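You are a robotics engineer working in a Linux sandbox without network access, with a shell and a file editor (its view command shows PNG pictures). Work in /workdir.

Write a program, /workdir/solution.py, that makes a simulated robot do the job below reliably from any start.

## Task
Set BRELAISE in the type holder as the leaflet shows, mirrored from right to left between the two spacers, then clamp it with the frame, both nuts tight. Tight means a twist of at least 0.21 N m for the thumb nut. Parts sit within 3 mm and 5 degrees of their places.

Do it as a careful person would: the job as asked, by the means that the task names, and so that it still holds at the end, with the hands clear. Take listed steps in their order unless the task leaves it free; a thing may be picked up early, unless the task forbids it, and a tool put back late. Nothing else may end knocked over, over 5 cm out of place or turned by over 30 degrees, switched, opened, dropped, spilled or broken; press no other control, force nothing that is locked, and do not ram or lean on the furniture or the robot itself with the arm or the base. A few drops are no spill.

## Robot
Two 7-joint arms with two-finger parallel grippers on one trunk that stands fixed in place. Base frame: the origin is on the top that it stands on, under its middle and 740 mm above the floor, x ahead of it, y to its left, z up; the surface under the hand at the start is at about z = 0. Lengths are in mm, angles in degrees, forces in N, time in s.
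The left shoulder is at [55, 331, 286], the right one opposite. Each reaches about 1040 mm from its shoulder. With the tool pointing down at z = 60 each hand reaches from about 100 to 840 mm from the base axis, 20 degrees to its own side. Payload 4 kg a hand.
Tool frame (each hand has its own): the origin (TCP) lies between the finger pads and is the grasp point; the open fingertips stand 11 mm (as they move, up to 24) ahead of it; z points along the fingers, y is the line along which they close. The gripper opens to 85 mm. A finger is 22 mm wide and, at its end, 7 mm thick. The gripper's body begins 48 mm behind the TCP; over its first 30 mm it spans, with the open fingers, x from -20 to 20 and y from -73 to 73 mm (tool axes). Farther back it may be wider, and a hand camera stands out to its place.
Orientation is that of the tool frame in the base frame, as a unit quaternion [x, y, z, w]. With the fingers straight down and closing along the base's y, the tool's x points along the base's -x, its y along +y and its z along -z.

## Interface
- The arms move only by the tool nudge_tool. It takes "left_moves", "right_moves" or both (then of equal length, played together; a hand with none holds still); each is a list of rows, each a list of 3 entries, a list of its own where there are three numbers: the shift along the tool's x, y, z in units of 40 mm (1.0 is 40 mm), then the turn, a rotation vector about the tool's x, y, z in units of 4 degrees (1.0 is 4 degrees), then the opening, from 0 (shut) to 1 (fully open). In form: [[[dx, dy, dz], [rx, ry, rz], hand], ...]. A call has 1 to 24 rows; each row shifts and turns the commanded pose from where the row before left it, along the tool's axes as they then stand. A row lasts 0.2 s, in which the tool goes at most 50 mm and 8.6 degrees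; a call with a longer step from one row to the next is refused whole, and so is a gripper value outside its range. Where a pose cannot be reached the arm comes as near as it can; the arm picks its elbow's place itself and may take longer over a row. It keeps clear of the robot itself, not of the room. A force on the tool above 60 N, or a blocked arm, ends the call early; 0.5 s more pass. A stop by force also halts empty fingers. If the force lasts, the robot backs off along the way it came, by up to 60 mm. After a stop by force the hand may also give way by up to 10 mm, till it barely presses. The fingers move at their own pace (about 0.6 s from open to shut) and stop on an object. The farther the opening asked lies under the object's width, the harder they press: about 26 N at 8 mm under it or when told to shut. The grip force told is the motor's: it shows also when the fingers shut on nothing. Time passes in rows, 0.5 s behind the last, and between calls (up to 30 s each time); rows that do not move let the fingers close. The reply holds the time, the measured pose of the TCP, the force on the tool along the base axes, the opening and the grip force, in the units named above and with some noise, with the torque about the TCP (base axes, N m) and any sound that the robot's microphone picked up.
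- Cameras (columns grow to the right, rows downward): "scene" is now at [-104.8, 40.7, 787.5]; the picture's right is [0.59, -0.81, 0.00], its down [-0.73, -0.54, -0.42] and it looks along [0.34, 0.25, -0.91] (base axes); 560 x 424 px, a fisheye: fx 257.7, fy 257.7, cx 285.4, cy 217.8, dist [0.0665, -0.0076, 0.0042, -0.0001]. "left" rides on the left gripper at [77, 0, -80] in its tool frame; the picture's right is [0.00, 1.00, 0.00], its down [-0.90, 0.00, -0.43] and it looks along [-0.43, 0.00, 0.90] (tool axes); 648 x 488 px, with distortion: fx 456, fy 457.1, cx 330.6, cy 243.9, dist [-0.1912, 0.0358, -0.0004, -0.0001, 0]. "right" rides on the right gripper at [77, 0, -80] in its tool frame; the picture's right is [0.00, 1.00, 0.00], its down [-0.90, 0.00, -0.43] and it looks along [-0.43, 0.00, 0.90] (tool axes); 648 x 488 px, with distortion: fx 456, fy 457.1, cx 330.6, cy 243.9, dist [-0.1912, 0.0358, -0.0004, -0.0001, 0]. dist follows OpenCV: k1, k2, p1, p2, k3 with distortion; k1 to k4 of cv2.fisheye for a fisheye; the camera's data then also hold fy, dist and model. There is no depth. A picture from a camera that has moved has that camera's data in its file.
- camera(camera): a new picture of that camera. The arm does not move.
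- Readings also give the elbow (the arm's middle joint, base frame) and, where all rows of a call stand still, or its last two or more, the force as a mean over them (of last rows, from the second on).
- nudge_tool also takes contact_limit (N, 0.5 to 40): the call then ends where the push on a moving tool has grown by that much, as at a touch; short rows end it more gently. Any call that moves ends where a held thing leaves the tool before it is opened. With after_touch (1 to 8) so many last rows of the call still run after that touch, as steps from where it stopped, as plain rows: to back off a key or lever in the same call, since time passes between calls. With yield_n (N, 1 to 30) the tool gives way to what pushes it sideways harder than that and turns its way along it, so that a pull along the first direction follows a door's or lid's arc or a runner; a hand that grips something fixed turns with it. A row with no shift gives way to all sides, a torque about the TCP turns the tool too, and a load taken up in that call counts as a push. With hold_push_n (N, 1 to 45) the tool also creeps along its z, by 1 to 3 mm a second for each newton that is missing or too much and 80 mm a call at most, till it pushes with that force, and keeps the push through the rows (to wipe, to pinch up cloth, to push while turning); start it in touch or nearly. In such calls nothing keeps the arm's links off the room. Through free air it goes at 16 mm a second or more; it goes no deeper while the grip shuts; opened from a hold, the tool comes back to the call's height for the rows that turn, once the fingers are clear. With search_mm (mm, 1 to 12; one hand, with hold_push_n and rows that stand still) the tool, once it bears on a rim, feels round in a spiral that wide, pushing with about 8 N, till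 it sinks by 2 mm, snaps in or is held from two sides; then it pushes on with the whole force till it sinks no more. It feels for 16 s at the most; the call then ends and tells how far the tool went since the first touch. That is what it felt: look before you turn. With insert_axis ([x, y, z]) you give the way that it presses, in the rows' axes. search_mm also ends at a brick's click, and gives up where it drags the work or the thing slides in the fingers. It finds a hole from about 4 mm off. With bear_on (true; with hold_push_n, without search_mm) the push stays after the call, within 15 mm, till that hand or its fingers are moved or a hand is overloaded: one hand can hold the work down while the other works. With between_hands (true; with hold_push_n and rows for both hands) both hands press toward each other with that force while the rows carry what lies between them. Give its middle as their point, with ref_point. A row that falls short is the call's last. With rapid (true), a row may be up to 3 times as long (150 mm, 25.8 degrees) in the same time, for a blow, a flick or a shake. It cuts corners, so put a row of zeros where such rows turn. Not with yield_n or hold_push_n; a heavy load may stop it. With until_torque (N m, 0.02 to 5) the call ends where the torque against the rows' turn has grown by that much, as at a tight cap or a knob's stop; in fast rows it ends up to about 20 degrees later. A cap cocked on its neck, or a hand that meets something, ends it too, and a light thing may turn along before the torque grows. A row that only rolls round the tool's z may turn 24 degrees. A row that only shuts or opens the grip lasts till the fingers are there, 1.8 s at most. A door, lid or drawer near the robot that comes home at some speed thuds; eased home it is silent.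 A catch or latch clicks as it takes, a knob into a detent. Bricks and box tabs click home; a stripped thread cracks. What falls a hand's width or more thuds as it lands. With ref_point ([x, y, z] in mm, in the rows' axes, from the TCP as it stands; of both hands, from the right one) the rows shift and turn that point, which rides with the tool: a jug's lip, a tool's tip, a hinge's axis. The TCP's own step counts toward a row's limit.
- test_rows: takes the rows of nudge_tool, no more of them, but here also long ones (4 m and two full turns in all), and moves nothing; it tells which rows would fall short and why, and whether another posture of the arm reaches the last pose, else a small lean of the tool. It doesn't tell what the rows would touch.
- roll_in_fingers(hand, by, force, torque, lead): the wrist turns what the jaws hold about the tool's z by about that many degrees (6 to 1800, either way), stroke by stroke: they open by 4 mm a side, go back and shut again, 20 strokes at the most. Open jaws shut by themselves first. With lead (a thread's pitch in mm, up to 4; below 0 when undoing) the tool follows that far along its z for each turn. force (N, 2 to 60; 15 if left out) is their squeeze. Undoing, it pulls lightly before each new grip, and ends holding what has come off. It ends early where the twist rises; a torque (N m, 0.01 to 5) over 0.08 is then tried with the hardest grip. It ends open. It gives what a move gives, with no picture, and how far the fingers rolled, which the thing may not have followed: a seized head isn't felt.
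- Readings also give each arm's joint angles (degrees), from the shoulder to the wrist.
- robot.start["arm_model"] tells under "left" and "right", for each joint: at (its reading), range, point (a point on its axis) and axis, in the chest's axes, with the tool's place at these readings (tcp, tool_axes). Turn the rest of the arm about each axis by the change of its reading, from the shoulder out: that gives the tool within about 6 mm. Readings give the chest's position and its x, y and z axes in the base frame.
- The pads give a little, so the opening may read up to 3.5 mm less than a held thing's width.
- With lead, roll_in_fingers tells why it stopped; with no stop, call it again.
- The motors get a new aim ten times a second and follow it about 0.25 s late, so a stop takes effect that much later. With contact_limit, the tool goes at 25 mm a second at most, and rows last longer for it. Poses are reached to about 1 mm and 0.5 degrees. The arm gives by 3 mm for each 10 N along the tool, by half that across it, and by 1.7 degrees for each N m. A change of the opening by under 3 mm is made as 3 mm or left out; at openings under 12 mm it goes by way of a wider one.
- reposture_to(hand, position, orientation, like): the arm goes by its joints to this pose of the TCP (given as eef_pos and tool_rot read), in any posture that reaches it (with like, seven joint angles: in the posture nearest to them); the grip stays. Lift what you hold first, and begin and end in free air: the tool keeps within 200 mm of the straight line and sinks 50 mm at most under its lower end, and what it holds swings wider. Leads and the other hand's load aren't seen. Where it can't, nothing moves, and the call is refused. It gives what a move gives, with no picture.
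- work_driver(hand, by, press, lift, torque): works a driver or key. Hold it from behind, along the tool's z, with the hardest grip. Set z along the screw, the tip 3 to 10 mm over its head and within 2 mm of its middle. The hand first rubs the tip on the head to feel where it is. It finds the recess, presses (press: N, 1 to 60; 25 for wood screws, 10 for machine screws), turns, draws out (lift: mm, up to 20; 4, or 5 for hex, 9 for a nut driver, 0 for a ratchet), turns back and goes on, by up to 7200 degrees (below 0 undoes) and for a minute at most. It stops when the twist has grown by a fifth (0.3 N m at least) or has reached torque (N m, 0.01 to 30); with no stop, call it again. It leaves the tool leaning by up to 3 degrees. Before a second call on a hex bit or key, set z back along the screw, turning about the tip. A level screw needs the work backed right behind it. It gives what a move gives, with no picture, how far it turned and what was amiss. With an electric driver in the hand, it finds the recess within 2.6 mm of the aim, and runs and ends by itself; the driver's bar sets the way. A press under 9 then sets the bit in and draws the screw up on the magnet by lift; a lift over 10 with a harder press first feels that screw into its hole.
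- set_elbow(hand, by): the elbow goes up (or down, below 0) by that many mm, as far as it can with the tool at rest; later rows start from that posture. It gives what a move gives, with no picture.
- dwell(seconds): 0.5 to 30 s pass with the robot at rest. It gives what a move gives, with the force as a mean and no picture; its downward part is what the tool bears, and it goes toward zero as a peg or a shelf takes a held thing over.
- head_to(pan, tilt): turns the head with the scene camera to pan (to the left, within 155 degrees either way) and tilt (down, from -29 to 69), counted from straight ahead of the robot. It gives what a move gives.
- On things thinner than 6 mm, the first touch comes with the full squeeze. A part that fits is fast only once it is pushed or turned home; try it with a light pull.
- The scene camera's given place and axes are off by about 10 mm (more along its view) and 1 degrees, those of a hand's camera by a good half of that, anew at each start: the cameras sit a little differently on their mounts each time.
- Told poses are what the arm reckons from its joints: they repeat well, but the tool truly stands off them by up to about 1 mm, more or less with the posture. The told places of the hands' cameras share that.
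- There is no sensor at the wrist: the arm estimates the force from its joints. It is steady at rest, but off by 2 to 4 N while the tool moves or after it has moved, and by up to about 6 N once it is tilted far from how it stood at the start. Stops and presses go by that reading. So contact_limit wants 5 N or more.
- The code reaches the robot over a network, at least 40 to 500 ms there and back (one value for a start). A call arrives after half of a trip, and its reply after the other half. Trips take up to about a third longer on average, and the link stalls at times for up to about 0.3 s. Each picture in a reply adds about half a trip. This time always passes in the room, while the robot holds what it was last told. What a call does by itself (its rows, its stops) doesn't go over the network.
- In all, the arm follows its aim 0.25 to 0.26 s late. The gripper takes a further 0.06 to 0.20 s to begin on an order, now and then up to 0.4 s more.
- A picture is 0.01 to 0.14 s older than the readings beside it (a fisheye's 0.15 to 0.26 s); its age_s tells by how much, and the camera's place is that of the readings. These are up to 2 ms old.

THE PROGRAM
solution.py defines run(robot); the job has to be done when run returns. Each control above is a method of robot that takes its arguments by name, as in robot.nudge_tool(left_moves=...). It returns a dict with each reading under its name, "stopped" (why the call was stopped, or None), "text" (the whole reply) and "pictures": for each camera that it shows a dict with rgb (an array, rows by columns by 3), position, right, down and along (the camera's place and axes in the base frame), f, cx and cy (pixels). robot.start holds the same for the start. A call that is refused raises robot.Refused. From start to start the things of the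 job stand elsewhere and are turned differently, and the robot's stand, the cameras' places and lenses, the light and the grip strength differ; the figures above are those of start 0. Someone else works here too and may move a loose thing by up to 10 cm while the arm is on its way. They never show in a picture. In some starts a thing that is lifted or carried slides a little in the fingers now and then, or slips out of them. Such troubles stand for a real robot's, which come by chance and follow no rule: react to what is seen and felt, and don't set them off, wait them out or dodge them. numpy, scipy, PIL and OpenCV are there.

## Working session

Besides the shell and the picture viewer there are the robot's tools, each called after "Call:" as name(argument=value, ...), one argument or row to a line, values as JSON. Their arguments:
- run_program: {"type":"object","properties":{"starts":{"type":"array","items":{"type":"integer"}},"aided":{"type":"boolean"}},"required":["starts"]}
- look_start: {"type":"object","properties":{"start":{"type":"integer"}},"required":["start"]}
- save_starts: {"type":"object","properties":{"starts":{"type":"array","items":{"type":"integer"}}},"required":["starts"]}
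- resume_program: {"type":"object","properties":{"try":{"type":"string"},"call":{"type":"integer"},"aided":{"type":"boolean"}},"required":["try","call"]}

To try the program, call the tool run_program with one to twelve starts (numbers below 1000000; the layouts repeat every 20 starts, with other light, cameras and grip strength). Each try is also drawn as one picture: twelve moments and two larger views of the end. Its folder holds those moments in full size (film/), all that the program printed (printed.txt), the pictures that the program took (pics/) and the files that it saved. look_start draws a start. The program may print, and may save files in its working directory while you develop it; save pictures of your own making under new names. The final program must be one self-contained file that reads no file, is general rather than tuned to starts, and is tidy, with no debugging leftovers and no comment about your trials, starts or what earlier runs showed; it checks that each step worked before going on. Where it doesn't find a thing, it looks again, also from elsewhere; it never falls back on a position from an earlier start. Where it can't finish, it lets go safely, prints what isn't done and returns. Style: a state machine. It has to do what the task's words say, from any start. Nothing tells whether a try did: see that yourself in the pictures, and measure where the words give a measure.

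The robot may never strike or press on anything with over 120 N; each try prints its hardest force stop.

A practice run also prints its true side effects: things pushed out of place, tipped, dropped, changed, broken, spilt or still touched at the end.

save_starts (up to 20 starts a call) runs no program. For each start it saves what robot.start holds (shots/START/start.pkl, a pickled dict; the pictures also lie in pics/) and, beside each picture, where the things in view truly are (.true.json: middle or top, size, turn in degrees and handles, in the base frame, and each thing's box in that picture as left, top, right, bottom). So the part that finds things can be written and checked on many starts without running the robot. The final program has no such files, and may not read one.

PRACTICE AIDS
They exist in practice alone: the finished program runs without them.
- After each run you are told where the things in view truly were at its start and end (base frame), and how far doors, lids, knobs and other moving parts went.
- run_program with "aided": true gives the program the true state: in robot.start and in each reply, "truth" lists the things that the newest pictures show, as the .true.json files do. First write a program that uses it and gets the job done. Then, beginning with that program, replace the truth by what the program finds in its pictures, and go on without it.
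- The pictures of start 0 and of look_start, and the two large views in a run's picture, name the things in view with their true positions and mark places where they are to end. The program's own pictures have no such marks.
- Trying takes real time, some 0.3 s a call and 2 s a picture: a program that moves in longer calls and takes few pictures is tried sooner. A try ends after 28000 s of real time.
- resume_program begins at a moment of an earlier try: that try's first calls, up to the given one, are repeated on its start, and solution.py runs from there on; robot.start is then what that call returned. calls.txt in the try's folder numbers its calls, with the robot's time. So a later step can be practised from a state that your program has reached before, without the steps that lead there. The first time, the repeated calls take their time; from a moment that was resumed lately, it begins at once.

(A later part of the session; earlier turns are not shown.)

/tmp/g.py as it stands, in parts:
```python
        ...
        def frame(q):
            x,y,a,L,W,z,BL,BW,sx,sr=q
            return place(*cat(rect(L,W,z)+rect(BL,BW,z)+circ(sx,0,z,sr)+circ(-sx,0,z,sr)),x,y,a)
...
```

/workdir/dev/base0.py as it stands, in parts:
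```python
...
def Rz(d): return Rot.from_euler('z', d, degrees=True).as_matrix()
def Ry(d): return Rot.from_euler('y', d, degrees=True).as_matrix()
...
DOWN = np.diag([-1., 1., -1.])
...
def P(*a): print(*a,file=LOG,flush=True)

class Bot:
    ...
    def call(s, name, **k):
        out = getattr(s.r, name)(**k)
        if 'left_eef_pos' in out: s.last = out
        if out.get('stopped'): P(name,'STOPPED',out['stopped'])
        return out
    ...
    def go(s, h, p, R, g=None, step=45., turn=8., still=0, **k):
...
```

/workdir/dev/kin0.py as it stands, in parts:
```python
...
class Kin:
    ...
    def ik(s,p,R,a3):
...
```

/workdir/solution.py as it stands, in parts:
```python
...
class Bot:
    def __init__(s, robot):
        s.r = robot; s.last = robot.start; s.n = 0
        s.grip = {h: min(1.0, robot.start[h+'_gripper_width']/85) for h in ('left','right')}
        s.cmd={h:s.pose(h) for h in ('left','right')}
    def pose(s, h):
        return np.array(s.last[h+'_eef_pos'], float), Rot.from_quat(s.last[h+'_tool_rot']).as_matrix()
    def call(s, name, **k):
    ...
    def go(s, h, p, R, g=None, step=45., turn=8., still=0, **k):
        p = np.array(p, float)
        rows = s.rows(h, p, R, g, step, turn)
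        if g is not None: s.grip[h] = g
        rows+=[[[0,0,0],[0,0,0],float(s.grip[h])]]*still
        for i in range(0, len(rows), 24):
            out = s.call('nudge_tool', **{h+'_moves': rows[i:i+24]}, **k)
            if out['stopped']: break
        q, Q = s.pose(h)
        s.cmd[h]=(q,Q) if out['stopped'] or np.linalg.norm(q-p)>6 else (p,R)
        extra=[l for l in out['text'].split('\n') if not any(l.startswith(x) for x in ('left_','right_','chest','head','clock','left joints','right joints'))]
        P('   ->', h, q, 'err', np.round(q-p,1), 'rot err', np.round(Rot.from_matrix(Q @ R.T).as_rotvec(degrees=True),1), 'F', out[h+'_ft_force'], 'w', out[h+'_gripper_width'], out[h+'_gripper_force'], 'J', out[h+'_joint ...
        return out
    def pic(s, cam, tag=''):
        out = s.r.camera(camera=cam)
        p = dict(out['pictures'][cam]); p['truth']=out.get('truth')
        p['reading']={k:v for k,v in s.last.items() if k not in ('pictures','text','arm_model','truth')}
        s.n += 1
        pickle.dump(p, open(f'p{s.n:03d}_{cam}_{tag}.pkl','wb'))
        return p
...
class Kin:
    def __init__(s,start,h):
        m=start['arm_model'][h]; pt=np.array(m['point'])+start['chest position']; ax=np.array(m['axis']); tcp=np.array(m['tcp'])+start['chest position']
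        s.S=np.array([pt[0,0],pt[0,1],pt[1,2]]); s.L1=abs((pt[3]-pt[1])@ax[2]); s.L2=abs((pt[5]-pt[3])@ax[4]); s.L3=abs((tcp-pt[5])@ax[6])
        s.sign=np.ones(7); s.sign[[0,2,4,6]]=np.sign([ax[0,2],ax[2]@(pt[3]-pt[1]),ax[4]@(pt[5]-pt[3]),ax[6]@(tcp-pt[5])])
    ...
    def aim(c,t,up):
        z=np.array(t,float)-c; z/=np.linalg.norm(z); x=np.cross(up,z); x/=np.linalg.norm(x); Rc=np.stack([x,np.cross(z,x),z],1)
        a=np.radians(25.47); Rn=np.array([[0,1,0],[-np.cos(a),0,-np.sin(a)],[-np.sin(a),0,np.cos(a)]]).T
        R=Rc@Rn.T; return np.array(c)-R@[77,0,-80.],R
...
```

View /tmp/a.png

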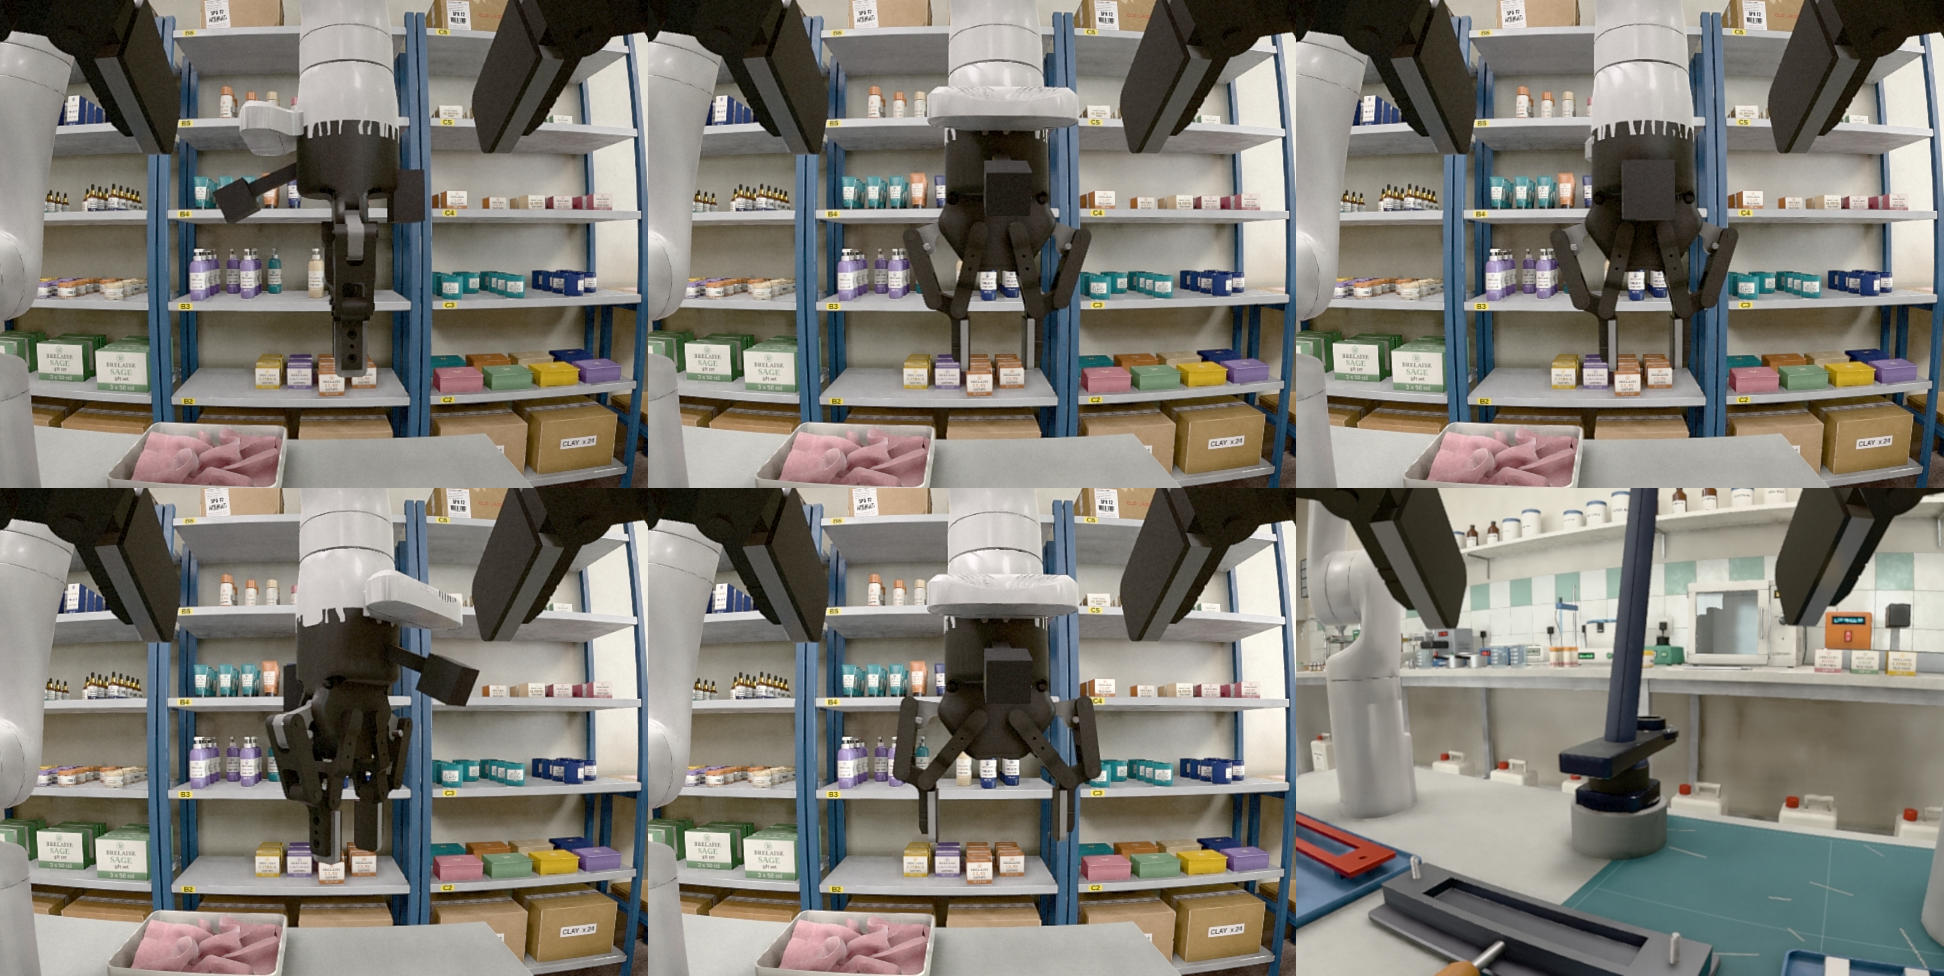

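```bash
cd /workdir; cat > dev/exp5.py <<'E'
import re
def run(robot):
    b=Bot(robot); K={h:Kin(robot.start,h) for h in ('left','right')}
    def jump(h,p,R,a3=0):
        p=np.array(p,float); q=K[h].ik(p,R,a3)
        try: o=b.call('reposture_to',hand=h,position=list(map(float,p)),orientation=list(map(float,Rot.from_matrix(R).as_quat())),like=list(map(float,q)))
        except robot.Refused as e: P('REFUSED',h,p,q.round(),e); return False
        b.cmd[h]=(p,R); return True
    def probe(h,d,tag,g=None):
        p,R=b.cmd[h]; d=np.array(d,float); d/=np.linalg.norm(d); g=b.grip[h] if g is None else g
        lo=0
        for step in (12,1):
            rows=[[list(map(float,R.T@d*(lo+step if i==0 else step)/40)),[0,0,0],g] for i in range(24)]
            o=robot.test_rows(**{h+'_moves':rows}); m=re.search(r'row (\d+)',o['text'])
            if not m: P(tag,'all ok'); return
            lo+=step*(int(m.group(1))-1)
            lo=max(0,lo-6) if step>1 else lo
        P(tag,'g',b.grip[h],g,'last ok',(p+d*lo).round(),o['text'][:200].split('(',1)[1])
    jump('left',[300,650,250],Rz(90)@DOWN)
    h='right'
    b.go(h,[330,150,200],DOWN)
    for yaw in (180,-90,-135):
        if not jump(h,[290,330,75],Rz(yaw)@DOWN): continue
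        for g in (1,0.3):
            b.go(h,*b.cmd[h],g=g,still=4); probe(h,[-1,0,0],f'R to left base yaw{yaw}')
        probe(h,[-1,0,0],f'R to left base yaw{yaw}',g=1.0)
    jump(h,[300,0,120],Rz(180)@DOWN); b.go(h,[330,0,30],Rz(180)@DOWN)
    b.go(h,[350,0,30],Rz(180)@DOWN); probe(h,[-1,0,0],'mast yaw180')
    b.go(h,[350,100,60],Rz(180)@DOWN); probe(h,[-350,-100,-30],'mast yaw180')
    jump(h,[350,0,60],Rz(-90)@DOWN); probe(h,[-1,0,-0.1],'mast yaw-90')
    jump(h,[250,-450,300],Rz(90)@DOWN)
    h='left'; b.go(h,*b.cmd[h],g=0.45,still=3)
    for tilt,yaw in ((40,180),(40,90),(55,180),(30,180)):
        if not jump(h,[290,330,80],Ry(tilt)@Rz(yaw)@DOWN): continue
        probe(h,[-200,0,-55],f'own base tilt{tilt} yaw{yaw}')
    jump(h,[290,330,150],Rz(180)@DOWN); probe(h,[-200,0,-120],'own vertical')
    jump(h,[60,650,150],Rz(-90)@DOWN); 
    if jump(h,[-100,520,100],Rz(130)@Ry(35)@Rz(180)@DOWN): probe(h,[160,-190,-100],'behind')
E
cat dev/base0.py dev/kin0.py dev/exp5.py > solution.py
```

```text
(no output)
```

Call:
run_program(
  starts=[3],
  aided=true,
)

```text
start 3: the program ran to its end; ended at 106 s after 60 calls; force stops 0; side effects: none; picture: runs/007_start3/film.png
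truly, at the start (base frame, mm): type holder middle [234.0, 25.0, 22.0], turned -90.0 degrees; letter b block middle [288.0, 314.0, 16.0], turned -89.0 degrees; letter r block middle [229.0, 221.0, 16.0], turned -89.0 degrees; letter e block middle [267.0, 174.0, 12.0], turned 81.0 degrees; letter l block middle [227.0, 313.0, 16.0], turned -89.0 degrees; letter a block middle [287.0, 360.0, 16.0], turned -89.0 degrees; letter i block middle [226.0, 359.0, 16.0], turned -89.0 degrees; letter s block middle [165.0, 357.0, 16.0], turned -89.0 degrees; letter e block middle [290.0, 222.0, 16.0], turned -89.0 degrees; blank spacer middle [167.0, 265.0, 14.0], turned -89.0 degrees; blank spacer middle [168.0, 219.0, 14.0], turned -89.0 degrees; clamp frame middle [192.0, -267.0, 19.0], turned -90.0 degrees; thumb nut middle [263.0, -197.0, 12.0], turned -90.0 degrees; thumb nut middle [263.0, -277.0, 12.0], turned -90.0 degrees; face cloth middle [246.0, 516.0, 18.0], its own corners [[344.0, 604.0, 16.0], [155.0, 605.0, 7.0], [146.0, 453.0, 7.0], [344.0, 426.0, 11.0]], 39% lying open; face cloth tray middle [245.0, 515.0, 20.0], turned -90.0 degrees
truly, at the end (base frame, mm): type holder middle [234.0, 25.0, 22.0], turned -90.0 degrees; letter b block middle [288.0, 314.0, 16.0], turned -89.0 degrees; letter r block middle [229.0, 221.0, 16.0], turned -89.0 degrees; letter e block middle [267.0, 174.0, 12.0], turned 81.0 degrees; letter l block middle [227.0, 313.0, 16.0], turned -89.0 degrees; letter a block middle [287.0, 360.0, 16.0], turned -89.0 degrees; letter i block middle [226.0, 359.0, 16.0], turned -89.0 degrees; letter s block middle [165.0, 357.0, 16.0], turned -89.0 degrees; letter e block middle [290.0, 222.0, 16.0], turned -89.0 degrees; blank spacer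 middle [167.0, 265.0, 14.0], turned -89.0 degrees; blank spacer middle [168.0, 219.0, 14.0], turned -89.0 degrees; clamp frame middle [192.0, -267.0, 19.0], turned -90.0 degrees; thumb nut middle [263.0, -197.0, 12.0], turned -90.0 degrees; thumb nut middle [263.0, -277.0, 12.0], turned -90.0 degrees; foil type leaflet middle [495.0, -345.0, 133.0], turned -83.0 degrees; letter t block middle [166.0, 311.0, 16.0], turned -89.0 degrees
```

```bash
cd /workdir; cut -c1-260 runs/007_start3/log.txt | grep -v "^   ->" 
```

```text
R to left base yaw180 g 1 1 last ok [170. 330.  75.] row 19: the arm would meet the robot's body; short by 3.0 mm and 0.0 degrees; no clear posture reaches the last pose from here; it does with th
R to left base yaw180 g 0.3 0.3 last ok [170. 330.  75.] row 19: the arm would meet the robot's body; short by 3.0 mm and 0.0 degrees; no clear posture reaches the last pose from here; it does with th
R to left base yaw180 g 0.3 1.0 last ok [170. 330.  75.] row 19: the arm would meet the robot's body; short by 3.0 mm and 0.0 degrees; no clear posture reaches the last pose from here; it does with th
R to left base yaw-90 g 1 1 last ok [191. 330.  75.] row 10: the arm would meet the robot's body; short by 3.0 mm and 0.0 degrees; no clear posture reaches the 
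R to left base yaw-90 g 0.3 0.3 last ok [182. 330.  75.] row 19: the arm would meet the robot's body; short by 3.0 mm and 0.0 degrees; no clear posture reaches the last pose from here; it does with th
R to left base yaw-90 g 0.3 1.0 last ok [182. 330.  75.] row 19: the arm would meet the robot's body; short by 3.0 mm and 0.0 degrees; no clear posture reaches the last pose from here; it does with th
R to left base yaw-135 g 1 1 last ok [161. 330.  75.] row 16: the arm would meet the other arm; short by 3.0 mm and 0.0 degrees; no clear posture reaches the last pose from here)
R to left base yaw-135 g 0.3 0.3 last ok [160. 330.  75.] row 17: the arm would meet the other arm; short by 3.0 mm and 0.0 degrees; no clear posture reaches the last pose from here; it does wi
R to left base yaw-135 g 0.3 1.0 last ok [160. 330.  75.] row 17: the arm would meet the other arm; short by 3.0 mm and 0.0 degrees; no clear posture reaches the last pose from here; it does wi
mast yaw180 g 0.3 0.3 last ok [67.  0. 30.] row 14: the arm would meet the robot's body; short by 3.0 mm and 0.0 degrees; no clear posture reaches the last pose from h
mast yaw180 all ok
mast yaw-90 g 0.3 0.3 last ok [91.  0. 34.] row 15: the arm would meet the robot's body; short by 3.0 mm and 0.0 degrees; no clear posture reaches the last pose from here)
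own base tilt40 yaw180 g 0.45 0.45 last ok [132. 330.  37.] row 15: the arm would meet the robot's body; short by 3.0 mm and 0.0 degrees; no clear posture reaches the last pose from here)
own base tilt40 yaw90 g 0.45 0.45 last ok [151. 330.  42.] row 19: the arm would meet the robot's body; short by 3.0 mm and 0.0 degrees; no clear posture reaches the last pose from here)
own base tilt55 yaw180 g 0.45 0.45 last ok [138. 330.  38.] row 9: the arm would meet the robot's body; short by 3.0 mm and 0.0 degrees; no clear posture reaches the
own base tilt30 yaw180 g 0.45 0.45 last ok [135. 330.  37.] row 24: joint 4 at its end (1 is at the shoulder); short by 4.0 mm and 0.0 degrees; no clear posture reaches the last pose from here; it does with the tool turned b
own vertical g 0.45 0.45 last ok [241. 330. 121.] row 16: joint 4 at its end (1 is at the shoulder); short by 3.0 mm and 0.0 degrees; no clear posture reaches the last pose from here; it does with the tool turn
behind all ok
```

```bash
cd /workdir
cat > dev/p1_geom.py <<'E'
# ---------------------------------------------------------------------------------------------
# Poses (4 x 4 matrices, mm and degrees)
# ---------------------------------------------------------------------------------------------

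X, Y, Z = 0, 1, 2


def turn(axis, degrees):
    """Pose, or array of poses, turned about one axis."""
    angle = np.radians(np.asarray(degrees, float))
    out = np.zeros(angle.shape + (4, 4))
    i, j = (axis + 1) % 3, (axis + 2) % 3
    out[..., axis, axis] = out[..., 3, 3] = 1
    out[..., i, i] = out[..., j, j] = np.cos(angle)
    out[..., j, i] = np.sin(angle)
    out[..., i, j] = -np.sin(angle)
    return out


def shift(x=0.0, y=0.0, z=0.0):
    out = np.eye(4)
    out[:3, 3] = x, y, z
    return out


def pose(rotation, position):
    out = shift(*position)
    out[:3, :3] = rotation
    return out


def flat(x, y, z, yaw):
    return shift(x, y, z) @ turn(Z, yaw)


def twist(step):
    """Pose from a shift and a rotation vector, six numbers in all."""
    return pose(cv2.Rodrigues(np.radians(step[3:6]))[0], step[:3])


def untwist(matrix):
    return np.r_[matrix[:3, 3], Rotation.from_matrix(matrix[:3, :3]).as_rotvec(degrees=True)]


def apply(matrix, points):
    return np.asarray(points, float) @ np.swapaxes(matrix[..., :3, :3], -1, -2) + matrix[..., None, :3, 3]


def yaw_of(matrix):
    return np.degrees(np.arctan2(matrix[1, 0], matrix[0, 0]))


def wrap(degrees, period=360):
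    return (degrees + period / 2) % period - period / 2


def gap(a, b):
    """Distance and angle between two poses."""
    step = untwist(inv(a) @ b)
    return norm(step[:3]), norm(step[3:])


def apart(a, b):
    """Distance between two poses as seen from above."""
    return norm(a[:2, 3] - b[:2, 3])


def between(a, b, count):
    """Evenly spaced poses on the straight way from a (left out) to b."""
    step = untwist(inv(a) @ b)
    return [a @ twist(step * k / count) for k in range(1, count + 1)]


def to_segment(points, a, b):
    along = np.clip(((points - a) * (b - a)).sum(-1) / np.maximum(((b - a) ** 2).sum(-1), 1e-9), 0, 1)
    return norm(points - a - along[..., None] * (b - a), axis=-1)


DOWN = turn(Y, 180)


class Boxes:
    """Oriented boxes, each given as the pose of its middle and its size."""

    def __init__(self, boxes):
        self.inverse = inv(np.array([middle for middle, _ in boxes]))
        self.middle = np.array([middle[:3, 3] for middle, _ in boxes])
        self.half = np.array([size for _, size in boxes], float) / 2

    def distance(self, points, within=80.0):
        """Distance of each point from the nearest box, told up to `within`."""
        out = np.full(len(points), within)
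        near = cdist(self.middle, points) < (norm(self.half, axis=1) + within)[:, None]
        box, point = np.nonzero(near)
        local = np.einsum("nij,nj->ni", self.inverse[box, :3, :3], points[point]) + self.inverse[box, :3, 3]
        beyond = np.abs(local) - self.half[box]
        np.minimum.at(out, point, norm(np.maximum(beyond, 0), axis=1) + np.minimum(beyond.max(1), 0))
        return out


E
cat > dev/p2_arm.py <<'E'
# ---------------------------------------------------------------------------------------------
# The arms: shape, reach and motion
# ---------------------------------------------------------------------------------------------

FULL_OPENING = 85.0
JOINT_LIMITS = np.array([160, 120, 175, 141.5, 150, 112, 158])
STRAIGHTEST_ELBOW = 24
BODY_MARGIN = 12.5
MAST = [((0, 0, 0), (0, 0, 12), 45), ((-25, 0, 85), (35, 0, 85), 28), ((0, 0, 100), (-160, 0, 750), 28)]


class Trouble(Exception):
    """A step did not work out as planned."""


def fingertip(opening):
    """How far the fingertips stand ahead of the TCP; the fingers swing on a four-bar linkage."""
    return np.sqrt(57.15 ** 2 - (opening / 2 - 6) ** 2) - 32.45


def hand_spheres(opening, camera):
    """The hand as spheres (x, y, z, radius, margin) in the tool frame."""
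    tip, half = fingertip(opening), opening / 2
    finger = [(x, half + 3.2, tip - back, 3.3, 0) for x in (-7.7, -2.6, 2.6, 7.7) for back in (8, 14, 22, 33)]
    finger += [(x, half + 3.2, tip - 3.3, 3.3, 0) for x in (-6.4, 0, 6.4)]
    finger += [(x, half + 8.5, tip - back, 5.5, 0) for x in (-2.5, 2.5) for back in (11, 19, 28)]
    finger += [(x, half + 7, tip - 44, 9, 1) for x in (-11, 11)]
    finger += [(x, half + 23, tip - 48, 10, 1) for x in (-5, 5)]
    finger += [(0, 50 + 0.15 * opening, back, 13, 1) for back in (-48, -68, -88)] + [(0, 20, -62, 22, 1)]
    finger = np.array(finger)
    body = [(0, 0, -105, 40, 0), (0, 0, -140, 41, 0), (-35, 0, -87, 17, 0), (*(camera + [4, 0, -9]), 22, 1)]
    body += [(54, y, -148, 19, 1) for y in (-30, 0, 30)]
    return np.vstack([finger, finger * [1, -1, 1, 1, 1], body])


class Arm:
    """One arm. Plans keep the elbow straight above the line from shoulder to wrist."""

    def __init__(self, link, name):
        self.link, self.name = link, name
        start = link.reading
        model = start["arm_model"][name]
        point = np.array(model["point"] + [model["tcp"]]) + start["chest position"]
        axis = np.array(model["axis"])
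        self.shoulder = np.array([*point[0, :2], point[1, 2]])
        links = [(point[end] - point[end - 2]) @ axis[end - 1] for end in (3, 5, 7)]
        self.upper, self.fore, self.hand = np.abs(links)
        self.sign = np.ones(7)
        self.sign[::2] = np.sign([axis[0, 2], *links])
        self.side = np.sign(self.shoulder[1])
        self.aim = self.pose()
        self.opening = FULL_OPENING
        self.camera = HandCamera(start["pictures"][name], self.aim)
        self.load = None
        self.other = None

    def read(self, what):
        return np.array(self.link.reading[f"{self.name}_{what}"], float)

    def pose(self):
        return pose(Rotation.from_quat(self.read("tool_rot")).as_matrix(), self.read("eef_pos"))

    def angles(self):
        return self.read("joint angles") * self.sign

    def width(self):
        return float(self.read("gripper_width"))

    def forward(self, angles):
        """Elbow, wrist and tool pose at these joint angles."""
        a = np.moveaxis(angles, -1, 0)
        elbow = shift(*self.shoulder) @ turn(Z, a[0]) @ turn(Y, a[1]) @ shift(z=self.upper)
        wrist = elbow @ turn(Z, a[2]) @ turn(Y, a[3]) @ shift(z=self.fore)
        tool = wrist @ turn(Z, a[4]) @ turn(Y, a[5]) @ turn(Z, a[6] + 180) @ shift(z=self.hand)
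        return elbow[..., :3, 3], wrist[..., :3, 3], tool

    def inverse(self, tools, like=None):
        """Joint angles for tool poses, and whether they lie well within the joints' ranges."""
        tools = np.asarray(tools)
        reach = tools[..., :3, 3] - self.hand * tools[..., :3, 2] - self.shoulder
        bend = np.arccos(np.clip(((reach ** 2).sum(-1) - self.upper ** 2 - self.fore ** 2)
                                 / (2 * self.upper * self.fore), -1, 1))
        lean = (np.arctan2(norm(reach[..., :2], axis=-1), reach[..., 2])
                - np.arctan2(self.fore * np.sin(bend), self.upper + self.fore * np.cos(bend)))
        a1, a2, a4 = np.degrees([np.arctan2(reach[..., 1], reach[..., 0]), lean, bend])
        rest = turn(Y, -a2 - a4) @ turn(Z, -a1) @ tools @ turn(Z, 180)
        a5, a6, a7 = np.degrees([np.arctan2(rest[..., 1, 2], rest[..., 0, 2]),
                                 np.arccos(np.clip(rest[..., 2, 2], -1, 1)),
                                 np.arctan2(rest[..., 2, 1], -rest[..., 2, 0])])
        plain = np.stack([a1, a2, 0 * a1, a4, a5, a6, a7], -1)
        flipped = np.stack([a1, a2, 0 * a1, a4, wrap(a5 + 180), -a6, wrap(a7 + 180)], -1)
        if like is None:
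            flip = np.abs(a5) > 90
        else:
            flip = np.abs(flipped - like).sum(-1) < np.abs(plain - like).sum(-1)
        angles = np.where(flip[..., None], flipped, plain)
        fits = (np.abs(angles) <= JOINT_LIMITS).all(-1) & (a4 > STRAIGHTEST_ELBOW)
        return angles, fits & (norm(reach[..., :2], axis=-1) > 110)

    def reaches(self, stroke):
        """Whether the arm can follow strokes (..., poses, 4, 4) in one posture; also the first angles."""
        first, _ = self.inverse(stroke[..., 0, :, :])
        angles, fits = self.inverse(stroke, first[..., None, :])
        smooth = np.abs(angles - first[..., None, :]).max((-1, -2)) < 50
        return fits.all(-1) & smooth & (np.abs(angles[..., 5]).min(-1) > 10), first

    def capsules(self):
        """The arm as it now stands, as capsules (from, to, radius)."""
        elbow, wrist, tool = self.forward(self.angles())
        across = apply(tool, [(0, -45, -50), (0, 45, -50), (-20, 0, -110), (60, 0, -110), (0, 0, -60)])
        return [(self.shoulder, elbow, 52), (elbow, wrist, 48), (wrist, across[4], 46),
                (across[0], across[1], 32), (across[2], across[3], 50), (across[4], tool[:3, 3], 45)]

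    def body(self):
        columns = [(arm.shoulder * [1, 1, 0], arm.shoulder, 46) for arm in (self, self.other)]
        return columns + [(np.array(a, float), np.array(b, float), radius) for a, b, radius in MAST]

    def room(self, angles, boxes, opening, load=None, other=True):
        """The least room that arm, hand and load have from the things and the robot itself."""
        elbow, wrist, tool = self.forward(np.atleast_2d(angles))
        spheres = hand_spheres(opening, self.camera.mount[:3, 3])
        count = len(spheres)
        if load is not None:
            spheres = np.vstack([spheres, load])
        hand = apply(tool, spheres[:, :3])
        links = [apply(tool, [(0, 0, -self.hand * k) for k in (0.6, 0.73, 0.86, 1)])]
        links += [(wrist + (elbow - wrist) * k)[:, None] for k in np.linspace(0.15, 1, 7)]
        points = np.concatenate([hand] + links, 1)
        radius = np.r_[spheres[:, 3], [44] * 3, [47] * 8]
        margin = np.r_[spheres[:, 4], [10] * 11]
        free = np.minimum(boxes.distance(points.reshape(-1, 3)).reshape(points.shape[:2]), points[..., 2])
        least = (free - radius - margin).min()
        for a, b, size in self.body() + (self.other.capsules() if other else []):
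            least = min(least, (to_segment(points, a, b) - radius).min() - size - BODY_MARGIN)
        own = to_segment(hand[:, :count], self.shoulder, elbow[:, None]) - radius[:count]
        return min(least, own.min() - 48 - BODY_MARGIN)

    def rows(self, poses):
        rows, last = [], self.aim
        for tool in poses:
            step = untwist(inv(last) @ tool)
            rows.append([(step[:3] / 40).tolist(), (step[3:] / 4).tolist(), self.opening / FULL_OPENING])
            last = tool
        return rows

    def follow(self, poses, **options):
        """Go through these poses, one a row. Returns why the arm stopped early, or None."""
        for first in range(0, len(poses), 24):
            part = poses[first:first + 24]
            reply = self.link.call("nudge_tool", **{f"{self.name}_moves": self.rows(part)}, **options)
            why = reply["stopped"] or ("out of reach" if "out of reach" in reply["text"] else None)
            self.aim = self.pose() if why else part[-1]
            if why:
                return why
        return None

    def line(self, tool, step=25.0, rest=0, **options):
        """Go straight to a pose, at most `step` mm a row, and stand still for `rest` rows."""
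        distance, angle = gap(self.aim, tool)
        count = max(1, int(np.ceil(max(distance / step, angle / 8))))
        return self.follow(between(self.aim, tool, count) + [tool] * rest, **options)

    def grip(self, opening, rest=1):
        self.opening = float(np.clip(opening, 0, FULL_OPENING))
        return self.follow([self.aim] * rest)

    def path(self, corners):
        """Joint angles along a way by the joints, eased at both ends, a row's worth apart."""
        legs = []
        for a, b in zip(corners, corners[1:]):
            fine = a + (b - a) * np.linspace(0, 1, 25)[:, None]
            tools = self.forward(fine)[2]
            distance, angle = np.max([gap(p, q) for p, q in zip(tools, tools[1:])], 0) * 24
            count = int(np.ceil(max(distance / 46, angle / 8, np.abs(b - a).max() / 10, 1)))
            speed = np.r_[0.5, np.ones(count), 0.4, 0.15]
            legs.append(a + (b - a) * (np.cumsum(speed) / speed.sum())[:, None])
        return legs

    def route(self, goal, boxes):
        """Corners, in joint angles, of a clear way from here to the goal."""
        here = self.inverse(self.aim, self.angles())[0]
        ends = self.forward(np.array([here, goal]))[2]
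        opening = max(self.opening, self.width())
        slack = min(0.0, self.room(np.array([here, goal]), boxes, opening, self.load))

        def clear(a, b):
            span = max(np.abs(b - a)[:4].max() / 1.5, np.abs(b - a)[4:].max() / 4)
            fine = a + (b - a) * np.linspace(0, 1, int(span) + 3)[:, None]
            return self.room(fine, boxes, opening, self.load) >= slack - 0.5

        if clear(here, goal):
            return [here, goal]
        for rise in (35, 80, 150, 240):
            (up, over), fits = self.inverse(shift(z=rise) @ ends, np.array([here, goal]))
            for corners in ([here, (up + over) / 2, goal], [here, up, goal], [here, over, goal],
                            [here, up, over, goal]):
                if fits.all() and all(clear(a, b) for a, b in zip(corners, corners[1:])):
                    return corners
        chance = np.random.default_rng(0)
        for spread in np.linspace(0.3, 1.5, 150):
            by = here + (goal - here) * chance.random(7) + spread * chance.normal(0, [25, 15, 0, 20, 20, 20, 50])
            by[1] -= 10 * spread
            if (np.abs(by) < JOINT_LIMITS).all() and clear(here, by) and clear(by, goal):
                return [here, by, goal]
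        raise Trouble(f"no clear way for the {self.name} hand")

    def reposture(self, angles):
        tool = self.forward(angles)[2]
        try:
            reply = self.link.call("reposture_to", hand=self.name, position=tool[:3, 3].tolist(),
                                   orientation=Rotation.from_matrix(tool[:3, :3]).as_quat().tolist(),
                                   like=(angles * self.sign).tolist())
        except self.link.robot.Refused:
            return "out of reach"
        self.aim = self.pose() if reply["stopped"] else tool
        return reply["stopped"]

    def travel(self, tool, boxes):
        """Go to a pose on a clear way, and end in the planned posture."""
        goal, _ = self.inverse(tool)
        corners = self.route(goal, boxes)
        if np.abs(self.angles() - corners[0]).max() > 30:
            self.reposture(corners[0])
        why, legs = None, self.path(corners)
        way = np.vstack(legs)
        if np.abs(way[:, 5]).min() > 14 and np.abs(way[:, 6]).max() < 165:
            why = self.follow(list(self.forward(way)[2]) + [tool])
        else:
            for leg in legs:
                parts = int(np.ceil(np.abs(leg[-1] - leg[0])[:6].max() / 60)) or 1
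                for part in np.array_split(leg, parts):
                    why = why or self.reposture(part[-1])
        if why in (None, "out of reach") and (why or np.abs(self.angles() - goal).max() > 22):
            why = self.reposture(goal) and why
        if why:
            raise Trouble(f"the {self.name} hand was stopped on its way: {why}")


class Link:
    """The calls to the robot, with the newest readings."""

    def __init__(self, robot):
        self.robot, self.reading = robot, robot.start

    def call(self, control, **arguments):
        reply = getattr(self.robot, control)(**arguments)
        if "clock" in reply:
            self.reading = reply
        return reply

    def picture(self, camera):
        return self.call("camera", camera=camera)["pictures"][camera]


E
cat > dev/p0_head.py <<'E'
"""Set BRELAISE in the foil type holder, clamp it with the frame and tighten both thumb nuts."""

from dataclasses import dataclass
from enum import Enum, auto
from functools import lru_cache
from itertools import product

import cv2
import numpy as np
from numpy.linalg import inv, norm
from scipy.spatial.distance import cdist
from scipy.spatial.transform import Rotation

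E
cat > dev/p3_cam.py <<'E'
# ---------------------------------------------------------------------------------------------
# Cameras and the fitting of shapes to edges
# ---------------------------------------------------------------------------------------------

def told_pose(picture):
    left, _, right = np.linalg.svd(np.stack([picture["right"], picture["down"], picture["along"]], 1))
    return pose(left @ right, picture["position"])


class View:
    """A picture with the camera's pose; `tool` is the pose of the hand that took it."""

    def __init__(self, picture, camera, tool=None):
        self.rgb = np.ascontiguousarray(picture["rgb"])
        self.camera, self.tool = camera, tool
        self.focal = np.array([picture["f"], picture.get("fy", picture["f"])], float)
        self.centre = np.array([picture["cx"], picture["cy"]], float)
        self.fisheye = picture.get("model") == "fisheye"
        self.bend = np.r_[picture.get("dist", []), np.zeros(5)][:5]
        self.tone = cv2.GaussianBlur(255 * (self.rgb.astype(np.float32) / 255) ** 0.7, (0, 0), 0.6)
        self.hidden = np.zeros(self.rgb.shape[:2], np.uint8)

    def project(self, points):
        """Pixels of points; those behind or far beside the camera land outside the picture."""
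        local = (np.asarray(points, float) - self.camera[:3, 3]) @ self.camera[:3, :3]
        side = np.maximum(norm(local[..., :2], axis=-1), 1e-6)
        angle = np.arctan2(side, local[..., 2])
        k = self.bend
        if self.fisheye:
            square = angle ** 2
            scale = angle * (1 + square * (k[0] + square * (k[1] + square * (k[2] + square * k[3])))) / side
            plane = local[..., :2] * scale[..., None]
        else:
            x, y = np.moveaxis(local[..., :2] * (np.tan(np.minimum(angle, 1.0)) / side)[..., None], -1, 0)
            square = x * x + y * y
            scale = 1 + square * (k[0] + square * (k[1] + square * k[4]))
            plane = np.stack([x * scale + 2 * k[2] * x * y + k[3] * (square + 2 * x * x),
                              y * scale + 2 * k[3] * x * y + k[2] * (square + 2 * y * y)], -1)
        return plane * self.focal + self.centre

    def rays(self, pixels):
        """Directions in the base frame that pixels of a hand's camera look along."""
        matrix = np.array([[self.focal[0], 0, self.centre[0]], [0, self.focal[1], self.centre[1]], [0, 0, 1]])
        plane = cv2.undistortPointsIter(np.asarray(pixels, float).reshape(-1, 1, 2), matrix, self.bend,
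                                        None, None, (cv2.TERM_CRITERIA_COUNT, 20, 0))[:, 0]
        return np.c_[plane, np.ones(len(plane))] @ self.camera[:3, :3].T

    def ground(self, pixels, height):
        """Where the rays of pixels meet a level plane."""
        rays = self.rays(pixels)
        return self.camera[:3, 3] + rays * ((height - self.camera[2, 3]) / np.minimum(rays[:, 2], -1e-3))[:, None]

    def shows(self, pixels):
        """Whether pixels lie in the picture and aren't hidden by the robot."""
        column, row = np.moveaxis(np.rint(pixels).astype(int), -1, 0)
        rows, columns = self.hidden.shape
        inside = (column >= 3) & (column < columns - 3) & (row >= 3) & (row < rows - 3)
        return inside & (self.hidden[np.clip(row, 0, rows - 1), np.clip(column, 0, columns - 1)] == 0)

    def hide(self, corners, grow=3):
        """Mark the outline of a convex body as hidden."""
        hull = cv2.convexHull(np.rint(self.project(corners)).astype(np.int32))
        cv2.fillConvexPoly(self.hidden, hull, 1)
        cv2.polylines(self.hidden, [hull], True, 1, 2 * grow + 1)

    def hide_capsules(self, capsules):
        ball = np.array([p for p in product((-1, 0, 1), repeat=3) if any(p)], float)
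        ball /= norm(ball, axis=1)[:, None]
        for a, b, radius in capsules:
            stops = np.linspace(a, b, int(norm(b - a) / 60) + 2)
            for pair in zip(stops, stops[1:]):
                if (np.array(pair) - self.camera[:3, 3]).dot(self.camera[:3, 2]).min() > radius:
                    self.hide(np.vstack([end + 1.05 * radius * ball for end in pair]))


def sample(image, pixels):
    """Values of an image at pixels (..., 2), interpolated."""
    rows, columns = image.shape[:2]
    x = np.clip(pixels[..., 0], 0, columns - 1.001)
    y = np.clip(pixels[..., 1], 0, rows - 1.001)
    i, j = y.astype(int), x.astype(int)
    u, v = (x - j).astype(np.float32), (y - i).astype(np.float32)
    if image.ndim == 3:
        u, v = u[..., None], v[..., None]
    return (image[i, j] * (1 - u) + image[i, j + 1] * u) * (1 - v) + (image[i + 1, j] * (1 - u) + image[i + 1, j + 1] * u) * v


def edge(a, b, spacing, trim=1.0):
    """Points along a straight edge, each with the edge's direction: rows of six numbers."""
    a, b = np.array(a, float), np.array(b, float)
    length = norm(b - a)
    direction = (b - a) / length
    at = np.linspace(trim, length - trim, max(2, int(length / spacing)))[:, None]
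    return np.c_[a + at * direction, np.tile(direction, (len(at), 1))]


def outline(length, width, z, spacing, trim=1.5):
    corners = [(x * length / 2, y * width / 2, z) for x, y in ((-1, -1), (1, -1), (1, 1), (-1, 1))]
    return np.vstack([edge(corners[k - 1], corners[k], spacing, trim) for k in range(4)])


def ring(x, z, radius, count):
    angle = np.arange(count) * 2 * np.pi / count
    cos, sin = np.cos(angle), np.sin(angle)
    return np.c_[x + radius * cos, radius * sin, z + 0 * cos, -sin, cos, 0 * cos]


def placed(matrix, edges):
    return np.c_[apply(matrix, edges[:, :3]), edges[:, 3:6] @ matrix[:3, :3].T]


def find_edges(view, edges, reach):
    """For each edge point, the sharpest step in the picture within `reach` pixels across it."""
    pixels = view.project(edges[:, :3])
    along = view.project(edges[:, :3] + 0.1 * edges[:, 3:6]) - pixels
    along /= np.maximum(norm(along, axis=1), 1e-9)[:, None]
    across = along[:, ::-1] * [1, -1]
    offsets = np.arange(-reach - 1, reach + 1.01, 0.5)
    line = pixels[:, None] + across[:, None] * offsets[:, None]
    profile = sum(sample(view.tone, line + k * along[:, None]) for k in (-1.2, 0, 1.2)) / 3
    step = np.sqrt(((profile[:, 3:] - profile[:, :-3]) ** 2).mean(-1))
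    offsets = offsets[3:] - 0.75
    best = (step * (1 - 0.4 * (offsets / reach) ** 2)).argmax(1)
    inner = np.clip(best, 1, len(offsets) - 2)
    before, peak, after = (step[np.arange(len(step)), inner + k] for k in (-1, 0, 1))
    offset = offsets[inner] + 0.25 * np.clip((before - after) / np.minimum(before - 2 * peak + after, -1e-6), -2, 2)
    return pixels + across * offset[:, None], across, np.where(best == inner, peak, 0)


@dataclass
class Fit:
    values: np.ndarray
    matched: float      # share of the edge points in view that lie on an edge of the picture
    shown: int          # number of edge points in view
    spread: np.ndarray  # standard deviation of the values


def fit_edges(model, prior, reaches, least_step=4.0, start=None):
    """Fit values so that the edges of model(values), a list of (view, edges), meet those pictured.

    The values are expected near zero, with the standard deviations in `prior`.
    """
    prior = np.asarray(prior, float)
    values = np.zeros(len(prior)) if start is None else np.array(start, float)

    def pixels(at):
        return np.vstack([view.project(edges[:, :3]) for view, edges in model(at)])

    for reach in reaches:
        found = [(*find_edges(view, edges, reach), view.shows(view.project(edges[:, :3])))
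                 for view, edges in model(values)]
        target, across, step, shown = (np.concatenate(column) for column in zip(*found))
        trust = shown * (step > least_step) * np.minimum(step / (3 * least_step), 1)
        here = pixels(values)
        slope = np.stack([((pixels(values + 0.01 * unit) - here) * across).sum(1) / 0.01
                          for unit in np.eye(len(values))], 1)
        miss, change = ((here - target) * across).sum(1), np.zeros(len(values))
        for scale in (reach, reach / 2, reach / 4, reach / 4):
            weight = trust / (1 + ((miss + slope @ change) / scale) ** 2) / 0.5 ** 2
            normal = slope.T @ (slope * weight[:, None]) + np.diag(prior ** -2)
            change = -np.linalg.solve(normal, slope.T @ (weight * miss) + values / prior ** 2)
        values = values + change
    on_edge = (trust > 0) & (np.abs(miss + slope @ change) < 0.8)
    return Fit(values, on_edge.sum() / max(shown.sum(), 1), int(shown.sum()), np.sqrt(np.diag(inv(normal))))


def pad_edges(opening):
    """The edges of both finger pads that the hand's camera sees, in the tool frame."""
    pad = np.vstack([edge((-11, 0, -34), (-11, 0, -5), 1.2), edge((-6, 0, 0), (6, 0, 0), 0.9, 0.3),
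                     edge((11, 1.43, -35), (11, 1.43, -5), 1.2), edge((10.05, 0, -2.1), (10.05, 6, -2.1), 0.8, 0.7),
                     edge((11, 1.4, -37.5), (11, 6.4, -37.5), 1.0)])
    pad += [0, opening / 2, fingertip(opening), 0, 0, 0]
    return np.vstack([pad, pad * [1, -1, 1, 1, -1, 1]])


class HandCamera:
    """A hand's camera, whose true place on its mount is found from pictures of the fingers."""

    def __init__(self, picture, tool):
        told = inv(tool) @ told_pose(picture)
        tilt = np.degrees(np.arctan2(-told[0, 2], told[2, 2]))
        self.told = shift(*told[:3, 3]) @ turn(Y, -tilt) @ turn(Z, 90)
        self.mount = self.told
        self.calibrated = False

    def view(self, picture, tool, opening):
        """The picture's own axes are finer than the tool's reading, so they give the hand's turn."""
        tool = pose((told_pose(picture) @ inv(self.told))[:3, :3], tool[:3, 3])
        view = View(picture, tool @ self.mount, tool)
        half, tip = opening / 2, fingertip(opening)
        for side in (-1, 1):
            for x, y, z in ((11, (0, 6.5), (0, -38)), (7.5, (6, 14), (-5, -45)), (20, (-2, 38), (-35, -55))):
                corners = [(a, side * (half + b), tip + c) for a, b, c in product((-x, x), y, z)]
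                view.hide(apply(tool, corners), 3 if self.calibrated else 30)
        return view

    def calibrate(self, shots):
        """Fit the mount to (picture, opening) pairs taken over bare table. Returns the share matched."""
        views = [View(picture, self.told) for picture, _ in shots]
        dark = [cv2.GaussianBlur(view.tone.mean(2), (0, 0), 2) for view in views]
        best, most = None, -np.inf
        for step in product(np.arange(-15, 15.1, 1.5), np.arange(-12, 12.1, 1.0), np.arange(-18, 18.1, 3)):
            contrast = 0
            for view, image, (_, opening) in zip(views, dark, shots):
                view.camera = shift(*step) @ self.told
                probes = finger_probes(round(opening))
                inside, outside = sample(image, view.project(probes))
                contrast += np.log((outside + 5) / (inside + 5)).mean()
            if contrast > most:
                best, most = step, contrast
        start = shift(*best) @ self.told

        def model(values):
            for view in views:
                view.camera = start @ twist(values)
            return [(view, pad_edges(opening + extra)) for view, (_, opening), extra in zip(views, shots, values[6:])]

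        fit = fit_edges(model, [10] * 3 + [2] * 3 + [0.15] * len(shots), (9, 6, 4, 2.5, 1.5, 1.5), 8)
        if fit.matched > 0.8:
            self.mount, self.calibrated = start @ twist(fit.values), True
        return fit.matched


@lru_cache(None)
def finger_probes(opening):
    """Points just inside and just outside the outline of the pads' dark faces."""
    inside = [(-9, 0, z) for z in (-8, -16, -24)] + [(x, 0, -2) for x in (-4, 0, 4, 7)]
    outside = [(-11, -1.5, z) for z in (-8, -16, -24)] + [(x, -1, 1) for x in (-4, 0, 4)] + [(11, 1, 2)]
    probes = np.array([inside, outside]) + [0, opening / 2, fingertip(opening)]
    return np.concatenate([probes, probes * [1, -1, 1]], 1)


E
cat > dev/dbg.py <<'E'
import pickle as _pk, time as _tm
_LOG=open('log.txt','w'); _T0=_tm.time()
np.set_printoptions(suppress=True,linewidth=200,precision=2)
def P(*a): print('%4d'%(_tm.time()-_T0),*a,file=_LOG,flush=True)
_call=Link.call
_N=[0]
def _dcall(self,control,**k):
    _N[0]+=1
    try: r=_call(self,control,**k)
    except Exception as e:
        P('#%d'%_N[0],control,'REFUSED',e); raise
    if control=='camera':
        p=dict(r['pictures'][k['camera']]); p['truth']=r.get('truth'); p['reading']={a:b for a,b in self.reading.items() if a not in ('pictures','text','truth','arm_model')}
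        p['rgb']=cv2.imencode('.png',np.ascontiguousarray(p['rgb']))[1]
        p['extra']=_EXTRA()
        _pk.dump(p,open('p%04d_%s.pkl'%(_N[0],k['camera']),'wb')); P('#%d'%_N[0],'camera',k['camera'])
    elif 'clock' in r:
        h=k.get('hand') or ('left' if 'left_moves' in k else 'right')
        ex=[l for l in r['text'].split('\n') if not l.startswith(('left_','right_','chest','head','clock','right joints','left joints'))]
        P('#%d'%_N[0],'t%.0f'%r['clock'],control.split('_')[0],h[0],len(k.get(h+'_moves',[])),{a:b for a,b in k.items() if a not in ('hand','position','orientation','like',h+'_moves')} or '',r[h+'_eef_pos'],'F',r[h+'_ft_force'],'w',r[h+'_gripper_width'],'J',[int(v) for v in r[h+'_joint angles']],('STOP '+str(r['stopped'])) if r['stopped'] else '',ex or '')
    return r
Link.call=_dcall
def _EXTRA(): return None
E
cat > dev/exp6.py <<'E'
def run(robot):
    link=Link(robot); A={h:Arm(link,h) for h in ('left','right')}; A['left'].other=A['right']; A['right'].other=A['left']
    global _EXTRA
    _EXTRA=lambda:{h:(a.camera.told,a.camera.mount,a.camera.calibrated) for h,a in A.items()}
    boxes=Boxes([(flat(560,0,0,0),(400,1600,560))])
    def park(a,boxes):
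        a.travel(shift(*(a.shoulder*[1,1,0]))@turn(Z,a.side*80)@shift(300,0,330)@turn(Z,180)@DOWN,boxes)
    for a in A.values():
        a.line(shift(z=350-a.aim[2,3])@a.aim); park(a,boxes)
    link.call('head_to',pan=0,tilt=62); link.call('dwell',seconds=0.5)
    r=link.call('camera',camera='scene'); tr={t['name']:t for t in robot.start['truth']+r['truth']}
    P(list(tr))
    hy=tr['type holder']['centre'][1]
    bl=[(flat(250,0,0,0),(400,1600,100))]
    if 'foil type leaflet' in tr:
        t=tr['foil type leaflet']; bl.append((flat(*t['centre'][:2],0,t['yaw'])@shift(0,-96,0)@turn(X,-35)@shift(0,100,160),(460,240,360)))
    else: bl.append((flat(520,hy-330,0,0),(260,520,560)))
    boxes=Boxes(bl)
    def look(a,pt,dist,yaws=range(0,360,20),tilts=(0,)):
        C=[]
        for yaw,tl,az in product(yaws,tilts,range(0,360,45)):
            if tl==0 and az: continue
            R=turn(Z,az)@turn(Y,tl)@turn(Z,yaw-az)@DOWN; cam=R@a.camera.mount
            d=cam[:3,:3]@[0,-0.12,1]; T=shift(*(np.array(pt)-d*dist-cam[:3,3]))@R
            q,ok=a.inverse(T)
            if ok: C.append((abs(q-a.angles()).max()+3*tl-200*(-d[2]),len(C),T,q))
        for _,_,T,q in sorted(C):
            c=(T@a.camera.mount)[:3,3]; ray=np.linspace(c,pt,30)
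            if min((to_segment(ray,p,q_)-r).min() for p,q_,r in a.body())<15: continue
            if a.room(q,boxes,a.opening)>0:
                a.travel(T,boxes); link.picture(a.name); return True
        P('no view',pt)
    ty=np.median([t['centre'][1] for t in r['truth']+robot.start['truth'] if 'letter' in t['name']])
    for h in ('left','right'):
        a=A[h]
        T=flat(430,max(hy+100,-20) if h=='right' else max(hy+100,50),110,90)@DOWN
        if not a.inverse(T)[1]: T=T@turn(Z,180)
        T=flat(*T[:3,3],-90)@DOWN
        if not a.inverse(T)[1]: T=flat(*T[:3,3],-150)@DOWN
        a.travel(T,boxes); shots=[]
        for w in (85,38):
            a.grip(w,4); shots.append((link.picture(h),a.width()))
        P('calib',h,a.camera.calibrate(shots),untwist(inv(a.camera.told)@a.camera.mount))
        a.grip(85)
        if h=='left':
            for pt,d in [((260,ty,15),330),((120,ty+60,15),300),((140,ty-100,15),300)]: look(a,pt,d,tilts=(0,20,35))
            if ty>300: look(a,(10,420,15),280,tilts=(0,20,35))
            look(a,(240,hy,20),330,tilts=(0,20,35))
        else:
            look(a,(220,hy,20),300,tilts=(0,20,35))
            look(a,(240,hy-290,20),330,tilts=(0,20,35))
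        park(a,boxes)
E
cat dev/p0_head.py dev/p1_geom.py dev/p2_arm.py dev/p3_cam.py dev/dbg.py dev/exp6.py > solution.py; python3 -c "import solution"; rm -f log.txt
```

```text
(no output)
```

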